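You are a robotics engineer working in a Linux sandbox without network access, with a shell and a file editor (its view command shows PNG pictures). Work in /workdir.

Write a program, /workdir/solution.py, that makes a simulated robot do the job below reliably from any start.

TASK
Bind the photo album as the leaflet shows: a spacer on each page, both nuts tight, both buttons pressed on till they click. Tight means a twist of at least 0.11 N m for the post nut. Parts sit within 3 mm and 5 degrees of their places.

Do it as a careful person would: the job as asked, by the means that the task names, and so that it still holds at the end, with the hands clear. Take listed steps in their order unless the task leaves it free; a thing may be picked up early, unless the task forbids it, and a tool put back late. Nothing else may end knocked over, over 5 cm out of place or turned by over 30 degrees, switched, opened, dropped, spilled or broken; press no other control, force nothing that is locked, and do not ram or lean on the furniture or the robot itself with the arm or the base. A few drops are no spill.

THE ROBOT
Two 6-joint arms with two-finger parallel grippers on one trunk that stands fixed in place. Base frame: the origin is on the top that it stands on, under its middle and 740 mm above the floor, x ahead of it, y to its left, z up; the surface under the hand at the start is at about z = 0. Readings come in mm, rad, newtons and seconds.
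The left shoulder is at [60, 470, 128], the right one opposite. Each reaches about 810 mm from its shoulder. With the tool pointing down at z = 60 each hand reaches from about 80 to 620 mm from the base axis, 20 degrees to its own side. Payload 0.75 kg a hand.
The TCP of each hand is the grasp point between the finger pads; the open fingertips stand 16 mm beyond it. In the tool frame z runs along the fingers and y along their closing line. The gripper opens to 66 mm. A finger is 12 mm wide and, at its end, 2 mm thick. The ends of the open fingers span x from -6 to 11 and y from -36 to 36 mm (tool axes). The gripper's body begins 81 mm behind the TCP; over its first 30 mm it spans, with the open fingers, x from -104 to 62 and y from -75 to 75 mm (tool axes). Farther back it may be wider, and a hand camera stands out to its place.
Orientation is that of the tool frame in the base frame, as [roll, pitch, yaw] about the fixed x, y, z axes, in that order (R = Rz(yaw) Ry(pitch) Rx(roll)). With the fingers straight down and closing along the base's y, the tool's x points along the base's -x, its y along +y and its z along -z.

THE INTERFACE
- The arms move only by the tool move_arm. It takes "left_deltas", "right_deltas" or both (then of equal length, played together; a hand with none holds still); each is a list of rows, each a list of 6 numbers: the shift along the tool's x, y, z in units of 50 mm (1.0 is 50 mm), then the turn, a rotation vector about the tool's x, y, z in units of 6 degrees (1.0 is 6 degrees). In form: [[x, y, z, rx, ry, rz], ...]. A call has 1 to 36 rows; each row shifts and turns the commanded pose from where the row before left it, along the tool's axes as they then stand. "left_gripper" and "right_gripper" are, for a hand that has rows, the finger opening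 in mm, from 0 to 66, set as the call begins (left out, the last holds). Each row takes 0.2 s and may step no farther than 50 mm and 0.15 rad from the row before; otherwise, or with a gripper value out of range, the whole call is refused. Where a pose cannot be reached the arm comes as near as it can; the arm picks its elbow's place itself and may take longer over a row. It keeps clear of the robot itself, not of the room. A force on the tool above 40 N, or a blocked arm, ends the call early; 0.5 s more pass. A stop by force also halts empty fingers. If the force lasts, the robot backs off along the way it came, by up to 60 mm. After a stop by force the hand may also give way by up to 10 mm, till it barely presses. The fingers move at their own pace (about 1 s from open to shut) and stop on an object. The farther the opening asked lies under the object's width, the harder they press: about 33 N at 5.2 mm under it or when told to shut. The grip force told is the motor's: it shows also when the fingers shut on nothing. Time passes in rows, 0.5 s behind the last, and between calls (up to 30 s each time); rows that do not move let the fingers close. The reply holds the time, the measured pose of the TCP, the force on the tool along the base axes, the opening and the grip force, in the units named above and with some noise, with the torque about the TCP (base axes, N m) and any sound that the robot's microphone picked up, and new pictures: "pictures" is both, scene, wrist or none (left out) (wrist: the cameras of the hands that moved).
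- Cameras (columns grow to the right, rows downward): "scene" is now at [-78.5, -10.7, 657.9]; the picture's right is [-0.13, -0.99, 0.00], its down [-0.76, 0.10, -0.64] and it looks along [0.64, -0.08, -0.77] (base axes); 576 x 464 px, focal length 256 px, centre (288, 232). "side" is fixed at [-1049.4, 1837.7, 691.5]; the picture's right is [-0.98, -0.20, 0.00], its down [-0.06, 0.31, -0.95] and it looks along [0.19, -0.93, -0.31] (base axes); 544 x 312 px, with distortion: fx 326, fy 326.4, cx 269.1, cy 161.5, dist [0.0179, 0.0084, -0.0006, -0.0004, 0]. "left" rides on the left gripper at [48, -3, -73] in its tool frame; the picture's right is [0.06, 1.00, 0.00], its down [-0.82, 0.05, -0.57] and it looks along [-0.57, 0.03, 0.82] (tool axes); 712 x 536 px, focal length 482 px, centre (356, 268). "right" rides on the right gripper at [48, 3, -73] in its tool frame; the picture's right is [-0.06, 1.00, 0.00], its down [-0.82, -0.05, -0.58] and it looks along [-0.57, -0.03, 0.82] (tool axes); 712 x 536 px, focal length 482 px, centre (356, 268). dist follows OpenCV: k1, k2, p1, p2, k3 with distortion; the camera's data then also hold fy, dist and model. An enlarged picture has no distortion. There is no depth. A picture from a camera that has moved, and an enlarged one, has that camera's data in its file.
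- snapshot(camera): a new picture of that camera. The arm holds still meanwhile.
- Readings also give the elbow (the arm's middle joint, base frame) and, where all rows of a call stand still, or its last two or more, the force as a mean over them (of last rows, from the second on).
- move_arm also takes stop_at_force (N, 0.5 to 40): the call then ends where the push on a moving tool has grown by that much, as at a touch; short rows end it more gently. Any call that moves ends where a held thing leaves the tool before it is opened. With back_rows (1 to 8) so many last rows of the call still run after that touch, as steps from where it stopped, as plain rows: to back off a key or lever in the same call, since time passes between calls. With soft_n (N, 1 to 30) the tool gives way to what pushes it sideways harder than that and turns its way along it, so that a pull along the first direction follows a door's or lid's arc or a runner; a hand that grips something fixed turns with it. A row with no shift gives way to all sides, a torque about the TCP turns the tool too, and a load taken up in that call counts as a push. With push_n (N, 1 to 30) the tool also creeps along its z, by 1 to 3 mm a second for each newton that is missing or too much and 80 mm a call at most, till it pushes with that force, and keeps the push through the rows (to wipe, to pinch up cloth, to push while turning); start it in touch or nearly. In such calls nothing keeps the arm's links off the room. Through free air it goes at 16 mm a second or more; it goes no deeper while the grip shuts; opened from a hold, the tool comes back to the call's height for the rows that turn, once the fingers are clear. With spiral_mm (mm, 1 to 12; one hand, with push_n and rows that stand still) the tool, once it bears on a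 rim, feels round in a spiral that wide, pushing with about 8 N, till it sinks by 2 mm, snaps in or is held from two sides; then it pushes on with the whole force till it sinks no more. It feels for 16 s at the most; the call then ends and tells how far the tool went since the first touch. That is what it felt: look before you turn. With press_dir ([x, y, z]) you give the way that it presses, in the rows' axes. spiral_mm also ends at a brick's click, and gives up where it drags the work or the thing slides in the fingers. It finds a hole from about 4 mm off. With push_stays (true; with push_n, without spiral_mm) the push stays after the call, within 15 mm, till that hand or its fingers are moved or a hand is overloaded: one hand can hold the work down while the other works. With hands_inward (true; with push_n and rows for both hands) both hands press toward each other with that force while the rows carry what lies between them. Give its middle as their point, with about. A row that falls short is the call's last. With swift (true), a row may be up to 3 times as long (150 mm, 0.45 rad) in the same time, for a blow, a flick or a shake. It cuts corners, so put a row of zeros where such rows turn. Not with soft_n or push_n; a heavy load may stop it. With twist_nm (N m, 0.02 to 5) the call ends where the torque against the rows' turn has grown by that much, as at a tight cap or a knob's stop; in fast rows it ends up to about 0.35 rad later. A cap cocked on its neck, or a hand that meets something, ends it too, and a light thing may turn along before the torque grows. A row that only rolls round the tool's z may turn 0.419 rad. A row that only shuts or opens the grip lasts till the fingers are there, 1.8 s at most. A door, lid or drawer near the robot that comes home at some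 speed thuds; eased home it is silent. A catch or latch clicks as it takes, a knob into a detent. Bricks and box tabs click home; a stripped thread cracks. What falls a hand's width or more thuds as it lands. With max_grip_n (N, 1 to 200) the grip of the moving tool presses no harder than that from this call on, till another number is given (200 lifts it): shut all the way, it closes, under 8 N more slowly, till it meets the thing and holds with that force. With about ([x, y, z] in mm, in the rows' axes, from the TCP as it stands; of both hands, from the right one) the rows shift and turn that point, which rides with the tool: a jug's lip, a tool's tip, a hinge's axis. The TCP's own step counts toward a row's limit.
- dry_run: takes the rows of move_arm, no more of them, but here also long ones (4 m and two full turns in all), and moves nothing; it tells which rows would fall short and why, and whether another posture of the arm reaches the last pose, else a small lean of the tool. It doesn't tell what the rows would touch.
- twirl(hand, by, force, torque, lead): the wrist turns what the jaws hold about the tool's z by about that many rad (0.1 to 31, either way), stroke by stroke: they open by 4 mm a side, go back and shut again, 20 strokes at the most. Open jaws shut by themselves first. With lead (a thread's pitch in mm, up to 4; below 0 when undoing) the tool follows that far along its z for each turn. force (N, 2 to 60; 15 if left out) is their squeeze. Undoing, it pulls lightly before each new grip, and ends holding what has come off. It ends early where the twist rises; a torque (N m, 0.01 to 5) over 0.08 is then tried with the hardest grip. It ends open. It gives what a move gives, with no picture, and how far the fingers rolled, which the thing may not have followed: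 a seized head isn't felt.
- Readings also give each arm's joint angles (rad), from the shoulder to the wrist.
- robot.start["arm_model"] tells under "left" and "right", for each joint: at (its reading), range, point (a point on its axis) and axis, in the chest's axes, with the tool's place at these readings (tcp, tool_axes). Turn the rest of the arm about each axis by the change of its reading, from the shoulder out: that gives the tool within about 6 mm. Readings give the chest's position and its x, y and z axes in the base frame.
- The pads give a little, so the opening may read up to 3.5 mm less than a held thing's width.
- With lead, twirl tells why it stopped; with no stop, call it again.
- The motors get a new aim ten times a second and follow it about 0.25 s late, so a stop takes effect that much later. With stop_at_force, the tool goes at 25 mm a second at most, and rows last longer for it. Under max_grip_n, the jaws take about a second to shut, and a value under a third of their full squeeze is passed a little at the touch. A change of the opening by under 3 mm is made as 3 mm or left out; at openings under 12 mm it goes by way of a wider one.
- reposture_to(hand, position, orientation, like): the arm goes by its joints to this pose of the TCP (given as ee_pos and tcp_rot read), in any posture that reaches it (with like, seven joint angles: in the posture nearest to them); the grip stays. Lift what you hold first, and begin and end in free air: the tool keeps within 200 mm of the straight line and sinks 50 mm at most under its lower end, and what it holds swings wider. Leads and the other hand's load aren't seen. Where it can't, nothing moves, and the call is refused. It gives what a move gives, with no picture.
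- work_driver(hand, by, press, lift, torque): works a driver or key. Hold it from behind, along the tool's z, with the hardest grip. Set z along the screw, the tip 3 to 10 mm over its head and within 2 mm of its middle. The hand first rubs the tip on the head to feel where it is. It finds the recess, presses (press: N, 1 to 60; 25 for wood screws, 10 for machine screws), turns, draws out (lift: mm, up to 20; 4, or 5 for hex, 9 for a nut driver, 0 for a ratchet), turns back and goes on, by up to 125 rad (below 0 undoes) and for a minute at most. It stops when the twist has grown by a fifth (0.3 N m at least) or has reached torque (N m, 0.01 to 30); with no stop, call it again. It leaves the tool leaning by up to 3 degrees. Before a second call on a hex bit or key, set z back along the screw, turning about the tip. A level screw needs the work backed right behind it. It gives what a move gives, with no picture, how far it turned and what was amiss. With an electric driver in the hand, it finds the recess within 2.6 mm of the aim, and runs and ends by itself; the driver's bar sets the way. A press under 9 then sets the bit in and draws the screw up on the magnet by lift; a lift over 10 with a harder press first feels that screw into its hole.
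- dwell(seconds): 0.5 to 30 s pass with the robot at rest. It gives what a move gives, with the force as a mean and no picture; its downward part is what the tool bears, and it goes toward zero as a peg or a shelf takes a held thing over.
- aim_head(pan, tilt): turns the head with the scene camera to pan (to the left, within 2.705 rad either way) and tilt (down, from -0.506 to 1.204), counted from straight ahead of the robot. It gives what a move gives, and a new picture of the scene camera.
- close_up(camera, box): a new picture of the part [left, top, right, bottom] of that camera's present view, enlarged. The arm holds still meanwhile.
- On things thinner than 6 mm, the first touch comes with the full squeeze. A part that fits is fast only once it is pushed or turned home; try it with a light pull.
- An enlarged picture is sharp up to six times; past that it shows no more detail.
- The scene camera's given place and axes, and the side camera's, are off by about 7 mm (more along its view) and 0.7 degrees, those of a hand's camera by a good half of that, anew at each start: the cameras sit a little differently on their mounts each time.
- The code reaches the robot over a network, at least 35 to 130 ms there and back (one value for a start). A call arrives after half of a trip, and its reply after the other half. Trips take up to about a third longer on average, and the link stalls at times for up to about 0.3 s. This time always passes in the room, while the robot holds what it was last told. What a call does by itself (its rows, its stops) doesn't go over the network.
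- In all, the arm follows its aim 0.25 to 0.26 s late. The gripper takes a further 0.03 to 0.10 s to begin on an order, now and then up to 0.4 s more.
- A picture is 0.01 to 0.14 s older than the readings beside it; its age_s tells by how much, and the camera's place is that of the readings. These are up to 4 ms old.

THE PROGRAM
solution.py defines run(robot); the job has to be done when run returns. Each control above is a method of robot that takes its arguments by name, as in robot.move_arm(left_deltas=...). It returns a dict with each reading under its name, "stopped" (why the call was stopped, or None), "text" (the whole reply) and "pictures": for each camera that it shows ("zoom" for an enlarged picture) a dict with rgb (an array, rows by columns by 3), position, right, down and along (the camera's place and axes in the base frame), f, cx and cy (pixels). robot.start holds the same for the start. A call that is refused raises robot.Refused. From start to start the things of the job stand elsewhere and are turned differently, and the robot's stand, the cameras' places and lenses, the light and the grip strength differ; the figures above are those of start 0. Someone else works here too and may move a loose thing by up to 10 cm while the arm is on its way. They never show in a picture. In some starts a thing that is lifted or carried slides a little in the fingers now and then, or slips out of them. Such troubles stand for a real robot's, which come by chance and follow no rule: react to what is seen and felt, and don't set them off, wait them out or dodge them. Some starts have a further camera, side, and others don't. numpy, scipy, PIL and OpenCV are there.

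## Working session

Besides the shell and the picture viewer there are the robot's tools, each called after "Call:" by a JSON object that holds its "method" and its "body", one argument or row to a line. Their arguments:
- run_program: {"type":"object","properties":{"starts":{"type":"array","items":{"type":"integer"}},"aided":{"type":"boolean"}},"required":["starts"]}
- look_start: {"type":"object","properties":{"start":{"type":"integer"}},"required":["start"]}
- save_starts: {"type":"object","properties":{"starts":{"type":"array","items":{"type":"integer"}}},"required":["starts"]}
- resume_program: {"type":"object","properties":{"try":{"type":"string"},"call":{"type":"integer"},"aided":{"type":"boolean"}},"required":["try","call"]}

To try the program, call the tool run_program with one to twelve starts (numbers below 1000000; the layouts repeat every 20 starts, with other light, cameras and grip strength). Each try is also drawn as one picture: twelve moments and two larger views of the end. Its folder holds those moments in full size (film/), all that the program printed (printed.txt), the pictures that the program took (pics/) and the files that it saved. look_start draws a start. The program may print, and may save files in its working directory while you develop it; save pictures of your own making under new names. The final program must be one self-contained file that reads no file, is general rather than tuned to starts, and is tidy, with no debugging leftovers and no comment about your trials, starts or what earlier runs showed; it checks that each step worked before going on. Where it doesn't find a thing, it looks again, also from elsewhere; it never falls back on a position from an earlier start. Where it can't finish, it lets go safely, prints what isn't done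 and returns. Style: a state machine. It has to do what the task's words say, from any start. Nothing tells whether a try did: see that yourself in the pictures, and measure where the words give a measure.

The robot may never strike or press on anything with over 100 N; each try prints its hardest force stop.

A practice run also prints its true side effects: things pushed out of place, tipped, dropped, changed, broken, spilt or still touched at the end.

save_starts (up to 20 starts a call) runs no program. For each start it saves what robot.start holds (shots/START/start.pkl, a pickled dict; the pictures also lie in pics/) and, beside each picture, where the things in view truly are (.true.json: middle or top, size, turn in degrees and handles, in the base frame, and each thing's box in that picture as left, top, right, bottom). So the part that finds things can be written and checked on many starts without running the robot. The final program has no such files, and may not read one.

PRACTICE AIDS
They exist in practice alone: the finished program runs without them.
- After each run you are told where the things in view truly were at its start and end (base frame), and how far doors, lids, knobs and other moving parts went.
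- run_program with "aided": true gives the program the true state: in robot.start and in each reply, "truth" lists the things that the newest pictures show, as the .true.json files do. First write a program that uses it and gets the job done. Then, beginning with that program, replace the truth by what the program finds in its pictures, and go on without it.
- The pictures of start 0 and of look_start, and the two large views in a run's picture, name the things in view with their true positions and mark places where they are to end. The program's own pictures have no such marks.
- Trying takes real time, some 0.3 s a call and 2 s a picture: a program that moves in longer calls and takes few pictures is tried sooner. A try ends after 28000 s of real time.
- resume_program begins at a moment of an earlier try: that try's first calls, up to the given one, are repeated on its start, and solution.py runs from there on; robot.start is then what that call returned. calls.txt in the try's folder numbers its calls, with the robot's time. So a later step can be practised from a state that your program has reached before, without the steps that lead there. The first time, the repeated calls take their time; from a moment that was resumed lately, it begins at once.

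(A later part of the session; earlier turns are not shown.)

```bash
cd /workdir && cat runs/022_start18/dbg.txt | cut -c1-330 | head -60; grep -h "reply" runs/019_start18/dbg.txt | cut -c1-300 | head -20; grep -hE "over|in |placed|far|near" runs/013_start8/dbg.txt | cut -c1-150 | head -50
```

```text
[2]   up [-3.44 -1.22  1.64]
[3]   back 2.79 [-3.36 -0.83  0.84]
[4]   move [2.41 2.07 6.29]
[7]   at [-0.59 -0.01 -5.91]
[8] shut F [ 5.3 -6.1  2. ] T [0.15 0.03 0.04] w 18.4 32.9 q6 2.784
[8] [-0.17  0.39 -7.2 ]
[9]   reply move_arm {'stopped': 'stopped in row 14 (left hand): the torque grew by the amount asked; the commanded pose is now the measured one', 'stopped in row 14 (left hand)': 'the torque grew by the amount asked; the commanded pose is now the measured one'}
[9] run F [ 6.7 -7.1  5.7] T [ 0.2   0.15 -0.28] w 18.4 33.5 q6 -1.023
[10] [ 0.26  0.47 -8.17] [([376.0, -30.0, 51.0], -91.0), ([398.0, 29.0, 57.0], -159.0)]
[10]     F [ 5.8 -7.3  4.8] T [ 0.25  0.12 -0.12] w 18.4 33.4 q6 -1.014
[12]   up [-2.33  3.45  2.99]
[13]   back 2.80 [-0.57 -3.62  9.43]
[14]   move [ 1.85 -1.57 13.67]
[21]   at [-0.98 -1.4  -5.21]
[22] shut F [ 6.2 -5.9  3.1] T [ 0.16  0.13 -0.03] w 18.6 33.0 q6 2.790
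[22] [-0.49 -0.55 -5.39]
[23]   reply move_arm {'stopped': 'stopped in row 3 (left hand): the torque grew by the amount asked; the commanded pose is now the measured one', 'stopped in row 3 (left hand)': 'the torque grew by the amount asked; the commanded pose is now the measured one'}
[23] tight 0.13 F [-4.   5.8  0.1] T [-0.19  0.01 -0.25] w 18.4 33.6 q6 2.749
[24] [-0.41 -1.01 -5.26] [([375.0, -30.0, 51.0], -90.0), ([397.0, 30.0, 57.0], -158.0)]
[24]     F [ 3.7 -4.5  2.7] T [ 0.19  0.18 -0.02] w 18.4 33.0 q6 2.753
[25]   reply move_arm {'stopped': 'stopped in row 3 (left hand): the torque grew by the amount asked; the commanded pose is now the measured one', 'stopped in row 3 (left hand)': 'the torque grew by the amount asked; the commanded pose is now the measured one'}
[25] tight 0.16 F [ 3.8 -2.2  2.1] T [ 0.16  0.07 -0.29] w 18.6 33.2 q6 2.658
[26] [ 0.43 -1.64 -5.33] [([375.0, -30.0, 51.0], -91.0), ([398.0, 29.0, 57.0], -160.0)]
[26]     F [ 2.3 -3.5  2. ] T [ 0.16  0.07 -0.09] w 18.6 33.5 q6 2.664
[27]   reply move_arm {'stopped': 'stopped in row 3 (left hand): the torque grew by the amount asked; the commanded pose is now the measured one', 'stopped in row 3 (left hand)': 'the torque grew by the amount asked; the commanded pose is now the measured one'}
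[27] tight 0.16 F [ 3.8 -3.   2.4] T [ 0.21  0.04 -0.28] w 18.6 33.0 q6 2.602
[28] [ 0.51 -2.12 -5.34] [([375.0, -30.0, 51.0], -91.0), ([398.0, 29.0, 57.0], -162.0)]
[28]     F [ 2.4 -3.4  3.1] T [ 0.15  0.06 -0.13] w 18.6 33.4 q6 2.606
[29]   reply move_arm {'stopped': 'stopped in row 3 (left hand): the torque grew by the amount asked; the commanded pose is now the measured one', 'stopped in row 3 (left hand)': 'the torque grew by the amount asked; the commanded pose is now the measured one'}
[29] tight 0.20 F [ 3. -4.  2.] T [ 0.19  0.06 -0.24] w 18.6 33.6 q6 2.410
[30] [ 0.11 -2.91 -5.4 ] [([375.0, -30.0, 51.0], -91.0), ([398.0, 29.0, 57.0], -170.0)]
[30]     F [ 3.  -4.1  2. ] T [ 0.18  0.06 -0.14] w 18.6 32.9 q6 2.413
[31] tight 0.25 F [-5.4  5.5  4.5] T [0.07 0.14 0.27] w 18.1 33.1 q6 1.632
[32] [-4.72 -5.07 -5.75] [([375.0, -30.0, 51.0], -91.0), ([398.0, 29.0, 57.0], -179.0)]
[32]     F [-7.9  6.7  3.8] T [0.01 0.17 0.22] w 18.1 32.8 q6 1.629
[34]   up [-4.66 -1.7   3.9 ]
[35]   back 2.78 [-0.35 -2.24  6.44]
[38]   at [-0.55  0.65 -8.38]
[40]   move [ 4.4   0.28 18.07]
[43]   at [-0.72 -0.38 -2.31]
[44] shut F [ 6.2 -8.   1.2] T [ 0.    0.13 -0.09] w 18.6 33.3 q6 2.791
[44] [ 0.16  0.05 -4.05]
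[45] tight 0.35 F [-2.   2.2  2.5] T [-0.04  0.11  0.29] w 18.9 33.2 q6 2.004
[46] [-0.13 -0.69 -4.22] [([375.0, -30.0, 51.0], -91.0), ([398.0, 29.0, 57.0], 179.0)]
[46]     F [-2.2  3.4  2.9] T [-0.05  0.14  0.21] w 18.9 33.4 q6 2.001
[48] 137 0 0 {'stopped': None, 'right hand would fall short': "row 2 (row 2: the arm would meet the robot's body; short by 41.0 mm and 0.0 rad; no clear posture reaches the last pose from here; it does with the tool turned by [-0.244, -0.087, 0.0] rad about the base axes)"} right hand would fall short: row 2 (row 2: the arm woul
[48] 137 0.8 0  right hand would fall short: row 2 (row 2: the arm would meet the robot's body; short by 84.0 mm and 0.0 rad; no clear posture reaches the last pose from here)
[48] 137 1.57 0  right hand would fall short: row 2 (row 2: the arm would meet the robot's body; short by 86.0 mm and 0.0 rad; no clear posture reaches the last pose from here)
[48] 137 2.4 0  right hand would fall short: row 1, 2 (row 1: joint 6 at its end (1 is at the shoulder); short by 45.0 mm and 0.785 rad; no clear posture reaches the last pose from here)
[48] 137 0 0.26 {'stopped': None, 'every row is in reach': ''} every row is in reach
[48] 125 0 0  right hand would fall short: row 2 (row 2: the arm would meet the robot's body; short by 81.0 mm and 0.0 rad; no clear posture reaches the last pose from here)
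[48] 125 0.8 0  right hand would fall short: row 2 (row 2: the arm would meet the robot's body; short by 86.0 mm and 0.0 rad; no clear posture reaches the last pose from here)
[48] 125 1.57 0  right hand would fall short: row 2 (row 2: the arm would meet the robot's body; short by 86.0 mm and 0.0 rad; no clear posture reaches the last pose from here)
[48] 125 2.4 0  right hand would fall short: row 1, 2 (row 1: joint 6 at its end (1 is at the shoulder); short by 46.0 mm and 0.785 rad; no clear posture reaches the last pose from here)
[48] 125 0 0.26  right hand would fall short: row 2 (row 2: the arm would meet the robot's body; short by 76.0 mm and 0.0 rad; no clear posture reaches the last pose from here)
[98]   reply move_arm {'stopped': 'stopped in row 16 (left hand): the torque grew by the amount asked; the commanded pose is now the measured one', 'stopped in row 16 (left hand)': 'the torque grew by the amount asked; the commanded pose is now the measured one'}
[110]   reply move_arm {'stopped': 'stopped in row 12 (left hand): the held thing left the tool; the commanded pose is now the measured one', 'stopped in row 12 (left hand)': 'the held thing left the tool; the commanded pose is now the measured one'}
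[112]   reply move_arm {'stopped': 'stopped in row 7 (left hand): the held thing left the tool; the commanded pose is now the measured one', 'stopped in row 7 (left hand)': 'the held thing left the tool; the commanded pose is now the measured one'}
[114]   reply move_arm {'stopped': 'stopped in row 17 (left hand): the held thing left the tool; the commanded pose is now the measured one', 'stopped in row 17 (left hand)': 'the held thing left the tool; the commanded pose is now the measured one'}
[147]   reply move_arm {'heard': 'snap'}
[28] red right far 0.55 0.97 200 0.93 0.08 [-0.24 -1.24 -0.22 -0.02  0.   -0.12]
[29] near 0.98 196 0.96 0.07 [ 0.09  0.18 -0.09 -0.13 -0.02 -0.02]
[37] over 0.96 159 0.8 [-0.17  0.1   0.02 -0.05  0.16  0.16] w 57.1
[41] in 0.97 160 0.88 [ 0.02  0.02 -0.01 -0.06 -0.03 -0.02] w 57.1
[45] placed 0.93 192 0.81 [ 0.8   0.17  0.   -0.31 -0.08  0.2 ]
[46] kraft right far 0.85 0.97 94 1.0 0.07 [-1.79 -0.25 -0.31  0.08  0.24 -0.22]
[47] near 0.98 94 1.0 0.06 [ 0.26 -0.15 -0.3   0.01 -0.03  0.08]
[55] over 0.93 69 0.88 [-0.09  0.85  0.31  0.94 -0.52  0.33] w 13.2
[61] in 0.93 69 0.85 [ 0.3   0.02 -0.15 -1.65  0.11 -0.01] w 13.2
[67] placed 0.98 97 1.0 [-0.38 -0.2   0.62  0.01  0.34  0.39]
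[70] orange left far 0.57 0.95 198 1.0 0.06 [ 0.37 -0.05  0.78 -0.29 -0.07  0.13]
[71] near 0.98 203 1.0 0.04 [ 0.14  0.39 -0.04  0.05  0.05  0.02]
[80] over 0.99 169 1.0 [-0.14  0.13 -0.01 -0.31 -0.38 -0.42] w 57.6
[85] in 0.96 164 0.8 [ 0.02 -0.   -0.01  0.05  0.03 -0.01] w 57.6
[89] placed 0.95 196 0.96 [-0.6   0.14  0.15 -0.28 -0.02 -0.17]
[90] kraft left far 0.71 0.97 96 1.0 0.09 [-0.7  -0.78  0.03 -0.05  0.02  0.17]
[91] near 0.98 96 1.0 0.1 [ 0.04 -0.27  0.25 -0.    0.05 -0.02]
[99] over 0.95 74 0.92 [-0.2  -0.96  0.54 -0.17 -0.29  0.21] w 13.4
[104] again 0.97 76 0.92 [ 0.12 -0.12 -0.52  0.09  0.25 -0.15] w 13.4
[115] in 0.89 70 0.89 [-0.42 -0.08  1.05 -0.95 -0.04  0.  ] w 13.4
[119] placed 0.99 97 1.0 [-0.28 -0.4   0.09 -0.34 -0.12 -0.31]
[120] yellow left far 0.5 0.98 204 1.0 0.12 [ 0.49 -0.24  0.34 -0.48 -0.19  0.24]
[121] near 0.96 197 1.0 0.11 [-0.06  0.46 -0.08  0.11  0.07  0.06]
[130] over 0.95 164 0.96 [ 0.39  0.63  0.35 -0.61 -0.44 -0.15] w 57.6
[139] again 0.99 168 1.0 [-0.05  0.12 -0.27  0.5   0.56  0.13] w 57.6
[151] again 0.96 165 0.96 [-0.    0.04 -0.15  0.53  0.41  0.04] w 57.6
[155] in 0.96 164 0.96 [-0.04  0.04  0.12  0.38  0.12  0.05] w 57.6
[159] placed 0.95 196 1.0 [-0.4   0.46  0.05 -0.41 -0.07  0.13]
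[160] kraft left far 0.75 0.98 96 1.0 0.08 [-0.62 -0.91  0.15 -0.08  0.07  0.15]
[161] near 0.99 96 1.0 0.1 [ 0.25 -0.13 -0.14 -0.    0.05 -0.02]
[169] over 0.94 72 0.88 [-0.16  0.13  0.99 -0.22 -0.68  0.22] w 13.4
[173] in 0.75 58 0.85 [-0.01  0.05  0.01 -0.17 -0.04  0.04] w 13.4
[177] placed 1.0 98 1.0 [-0.9  -0.73  0.23 -0.48  0.17  0.09]
[180] green right far 0.63 0.94 193 0.93 0.06 [ 0.44 -0.98 -0.75 -0.07 -0.11 -0.2 ]
[181] near 0.98 194 0.96 0.06 [ 0.14 -0.   -0.1  -0.07  0.02  0.04]
[189] over 0.98 161 0.88 [-0.11  0.31  0.66 -0.12  0.32  0.05] w 57.6
[193] in 0.99 164 1.0 [ 0.03 -0.01  0.02 -0.06 -0.06 -0.  ] w 57.6
[197] placed 0.98 202 0.96 [ 0.29  0.25  0.03 -0.07 -0.03  0.2 ]
[198] kraft right far 0.87 0.98 95 1.0 0.06 [-1.75 -0.25 -0.5   0.1   0.24 -0.23]
[199] near 0.99 94 1.0 0.1 [ 0.04  0.02 -0.35  0.12  0.01  0.02]
[207] over 0.84 63 0.92 [-1.15  0.19  0.44  0.53 -0.22 -0.01] w 13.4
[215] in 0.97 69 0.92 [-0.4  -0.08  3.02  0.2  -2.34 -0.13] w 13.4
[217] again 0.99 70 0.96 [ 0.36 -0.03 -0.67 -0.22 -0.51  0.05] w 13.4
[224] in 0.96 68 0.88 [-0.11  0.03  0.25  0.46  0.23  0.02] w 13.4
[228] placed 0.98 96 0.96 [-1.25  1.12  0.44 -0.12  0.22  0.09]
[231] purple left far 0.63 0.94 196 1.0 0.12 [ 0.6  -0.04  0.64 -0.4  -0.12  0.18]
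[232] near 0.98 201 1.0 0.1 [-0.4   0.07 -0.35  0.01  0.1   0.01]
[240] over 0.98 166 1.0 [ 0.19  0.34  0.4  -0.09 -0.43 -0.18] w 57.6
[248] again 0.96 165 1.0 [-0.12  0.29  0.47  1.92  0.5   0.28] w 57.4
[252] in 0.98 167 1.0 [-0.02  0.01 -0.01 -0.07  0.02 -0.01] w 57.4
```

```bash
cd /workdir && cat runs/019_start18/dbg.txt | cut -c1-250 | sed -n '1,32p;100,175p'
```

```text
[2] see 1.0 56 1.0 0.06 [-2.24 -0.35 -0.96 -0.01 -0.2   0.  ]
[3] see 1.0 60 1.0 0.01 [ 0.22 -0.39 -0.6  -0.03 -0.63  0.  ]
[10] down [-0.13 -0.16  0.64  0.07 -0.16  0.25]
[11] shut F [ 3.6 -1.4  4.4] T [ 0.09  0.11 -0.02] w 19.2 18.3 q6 -0.04
[11] [0.89 0.08 1.54 0.2  0.19 0.37]
[15] cover 0.85 34 0.93 0.16 [ 0.66 -0.29 -0.24  0.01 -0.12  0.22]
[15] inhand 0.85 40 0.69 0.12 [-0.02  0.33 -0.18  0.71 -1.58  0.  ]
[15] pt [-1.08  0.57 18.63]
[20] above [-0.84  0.75  0.27]
[21] push [ 0.14 -0.33  0.34]
[21]  F [ 5.9 -8.3  1.1] T [ 0.08  0.06 -0.02] w 19.2 18.4 q6 -0.01
[22] push [ 0.36 -0.64  0.33]
[22]  F [ 2.4 -2.7 -0.1] T [ 0.   -0.06  0.1 ] w 19.2 18.3 q6 -0.01
[23] push [ 0.57 -0.87 -1.18]
[23]  F [ 3.2 -4.8  1.8] T [0.12 0.04 0.06] w 19.2 18.4 q6 -0.01
[24] push [ 0.92  0.04 -5.37]
[24]  F [ 4.7 -6.9  1.3] T [0.09 0.07 0.06] w 19.2 18.6 q6 -0.01
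[25] push [ 0.95  0.07 -5.49]
[25]  F [ 7.5 -8.7  5.1] T [0.16 0.09 0.06] w 19.2 18.7 q6 -0.01
[26] turned -2.70 F [ 3.5 -5.3  7.9] T [0.12 0.05 0.12] w 19.2 13.5 q6 -2.7
[26]     [ 0.06  0.78 -3.71]
[27] stroke [('front', [375.0, -30.0, 51.0], -90.0, 0, [46.0, 56.0]), ('post ', [397.0, 30.0, 61.0], 88.0, 0, [55.0, 68.0])]
[30]   up [-4.6   6.64  7.59]
[31]   back 2.69 [-1.76  3.31 16.57]
[32]   move [ 2.34 -0.34 17.32]
[36]   at [ 0.04 -0.99 -2.9 ]
[37] turned -2.69 F [-2.9  3.5  6.5] T [ 0.09 -0.03  0.05] w 18.9 12.3 q6 -2.69
[37]     [ 1.15 -0.53 -8.39]
[38] stroke [('front', [375.0, -31.0, 51.0], -90.0, 0, [46.0, 56.0]), ('post ', [398.0, 29.0, 60.0], 147.0, 0, [54.0, 67.0])]
[40]   up [-4.02  0.58 -2.22]
[41]   back 2.69 [-1.22 -1.13  2.55]
[43]   at [ 0.17  0.46 -0.84]
[116] tight 0.70 0.82 F [-5.5  6.3  3.7] T [-0.08  0.02  0.13] w 0.0 26.0 q6 0.82
[116]     [-13.92 -11.02  -8.88]
[117]     [('front', [376.0, -30.0, 51.0], -91.0, 0, [46.0, 56.0]), ('post ', [398.0, 29.0, 57.0], -126.0, 0, [50.0, 63.0])]
[117]   after F [-5.7  5.4  3. ] T [-0.08  0.03  0.1 ] w 0.0 25.6 q6 0.82
[118] tight 1.50 0.42 F [-1.7  0.1  5.7] T [0.12 0.21 0.06] w 0.0 26.2 q6 0.42
[118]     [-15.4  -12.4   -8.67]
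[119]     [('front', [376.0, -29.0, 51.0], -91.0, 0, [46.0, 56.0]), ('post ', [398.0, 30.0, 57.0], -126.0, 0, [50.0, 63.0])]
[119]   after F [0.2 0.8 6.3] T [0.11 0.14 0.03] w 0.0 25.3 q6 0.42
[126] see 0.73 35 1.0 0.15 [ 0.29  0.65 -1.91 -0.28  0.19 -0.  ]
[127] see 0.85 41 1.0 0.12 [ 0.02  0.37  0.14  0.25 -0.19  0.01]
[133] down [-0.94 -0.46  0.12  0.41 -0.32  0.11]
[134] shut F [1.3 0.3 6. ] T [-0.1  -0.05  0.02] w 24.8 17.3 q6 0.15
[134] [-0.22 -0.43  0.86  0.4  -0.03  0.1 ]
[138] cover 0.6 24 0.0 0.53 [-1.44  1.72 -0.22 -0.16  0.1  -1.15]
[138] inhand 0.93 27 1.0 0.07 [ 0.34 -0.46  0.77  1.91 -0.95  0.  ]
[138] pt [ 0.1   0.05 18.36]
[143] above [-0.62 -0.31  2.66]
[144] push [ 0.06  0.63 -0.43]
[144]  F [-0.4 -0.6  2. ] T [ 0.03  0.09 -0.08] w 24.8 17.1 q6 0.91
[145] push [ 0.23 -0.97 -4.41]
[145]  F [-1.3 -3.5  1.5] T [0.05 0.07 0.09] w 24.8 17.8 q6 0.91
[146] push [ 0.76  0.15 -4.46]
[146]  F [0.6 0.6 4.2] T [-0.1   0.05  0.08] w 24.8 17.5 q6 0.91
[147]   reply move_arm {'heard': 'snap'}
[147] push [ 0.77 -0.14 -5.96]
[147]  F [ 3.6  2.2 10.1] T [-0.2   0.06  0.08] w 24.8 17.1 q6 0.92
[148] touch [('front', [376.0, -29.0, 51.0], -91.0, 0, [46.0, 56.0]), ('snap ', [364.0, -87.0, 56.0], 123.0, 0, [50.0, 62.0])]
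[149] press 8 [ 1.13  0.1  -5.94]
[149]  F [2.5 1.4 9.2] T [-0.11  0.1   0.08] w 24.6 32.1 q6 0.92
[150]    [('front', [376.0, -29.0, 51.0], -91.0, 0, [46.0, 56.0]), ('snap ', [364.0, -87.0, 56.0], 122.0, 0, [50.0, 62.0])]
[151] press 14 [ 1.22  0.21 -6.08]
[151]  F [ 0.5 -0.7 16.9] T [-0.3   0.14  0.06] w 24.6 32.7 q6 0.92
[152]    [('front', [376.0, -29.0, 51.0], -91.0, 0, [46.0, 56.0]), ('snap ', [364.0, -87.0, 56.0], 122.0, 1, [50.0, 62.0])]
[153] press 20 [ 1.29  0.21 -6.04]
[153]  F [-2.6 -5.5 21.6] T [-0.46  0.18  0.05] w 24.6 32.3 q6 0.92
[154]    [('front', [376.0, -29.0, 51.0], -91.0, 0, [46.0, 56.0]), ('snap ', [364.0, -87.0, 56.0], 122.0, 1, [50.0, 62.0])]
[155] press 28 [ 1.49  0.45 -6.27]
[155]  F [-3.9 -6.7 30.6] T [-0.47  0.27  0.05] w 24.6 32.0 q6 0.92
[156]    [('front', [376.0, -29.0, 51.0], -91.0, 0, [46.0, 56.0]), ('snap ', [364.0, -87.0, 56.0], 122.0, 1, [50.0, 61.0])]
[162] placed 0.98 45 1.0 0.23 [-0.06 -0.54 -3.05 -0.23 -0.83  0.  ]
```

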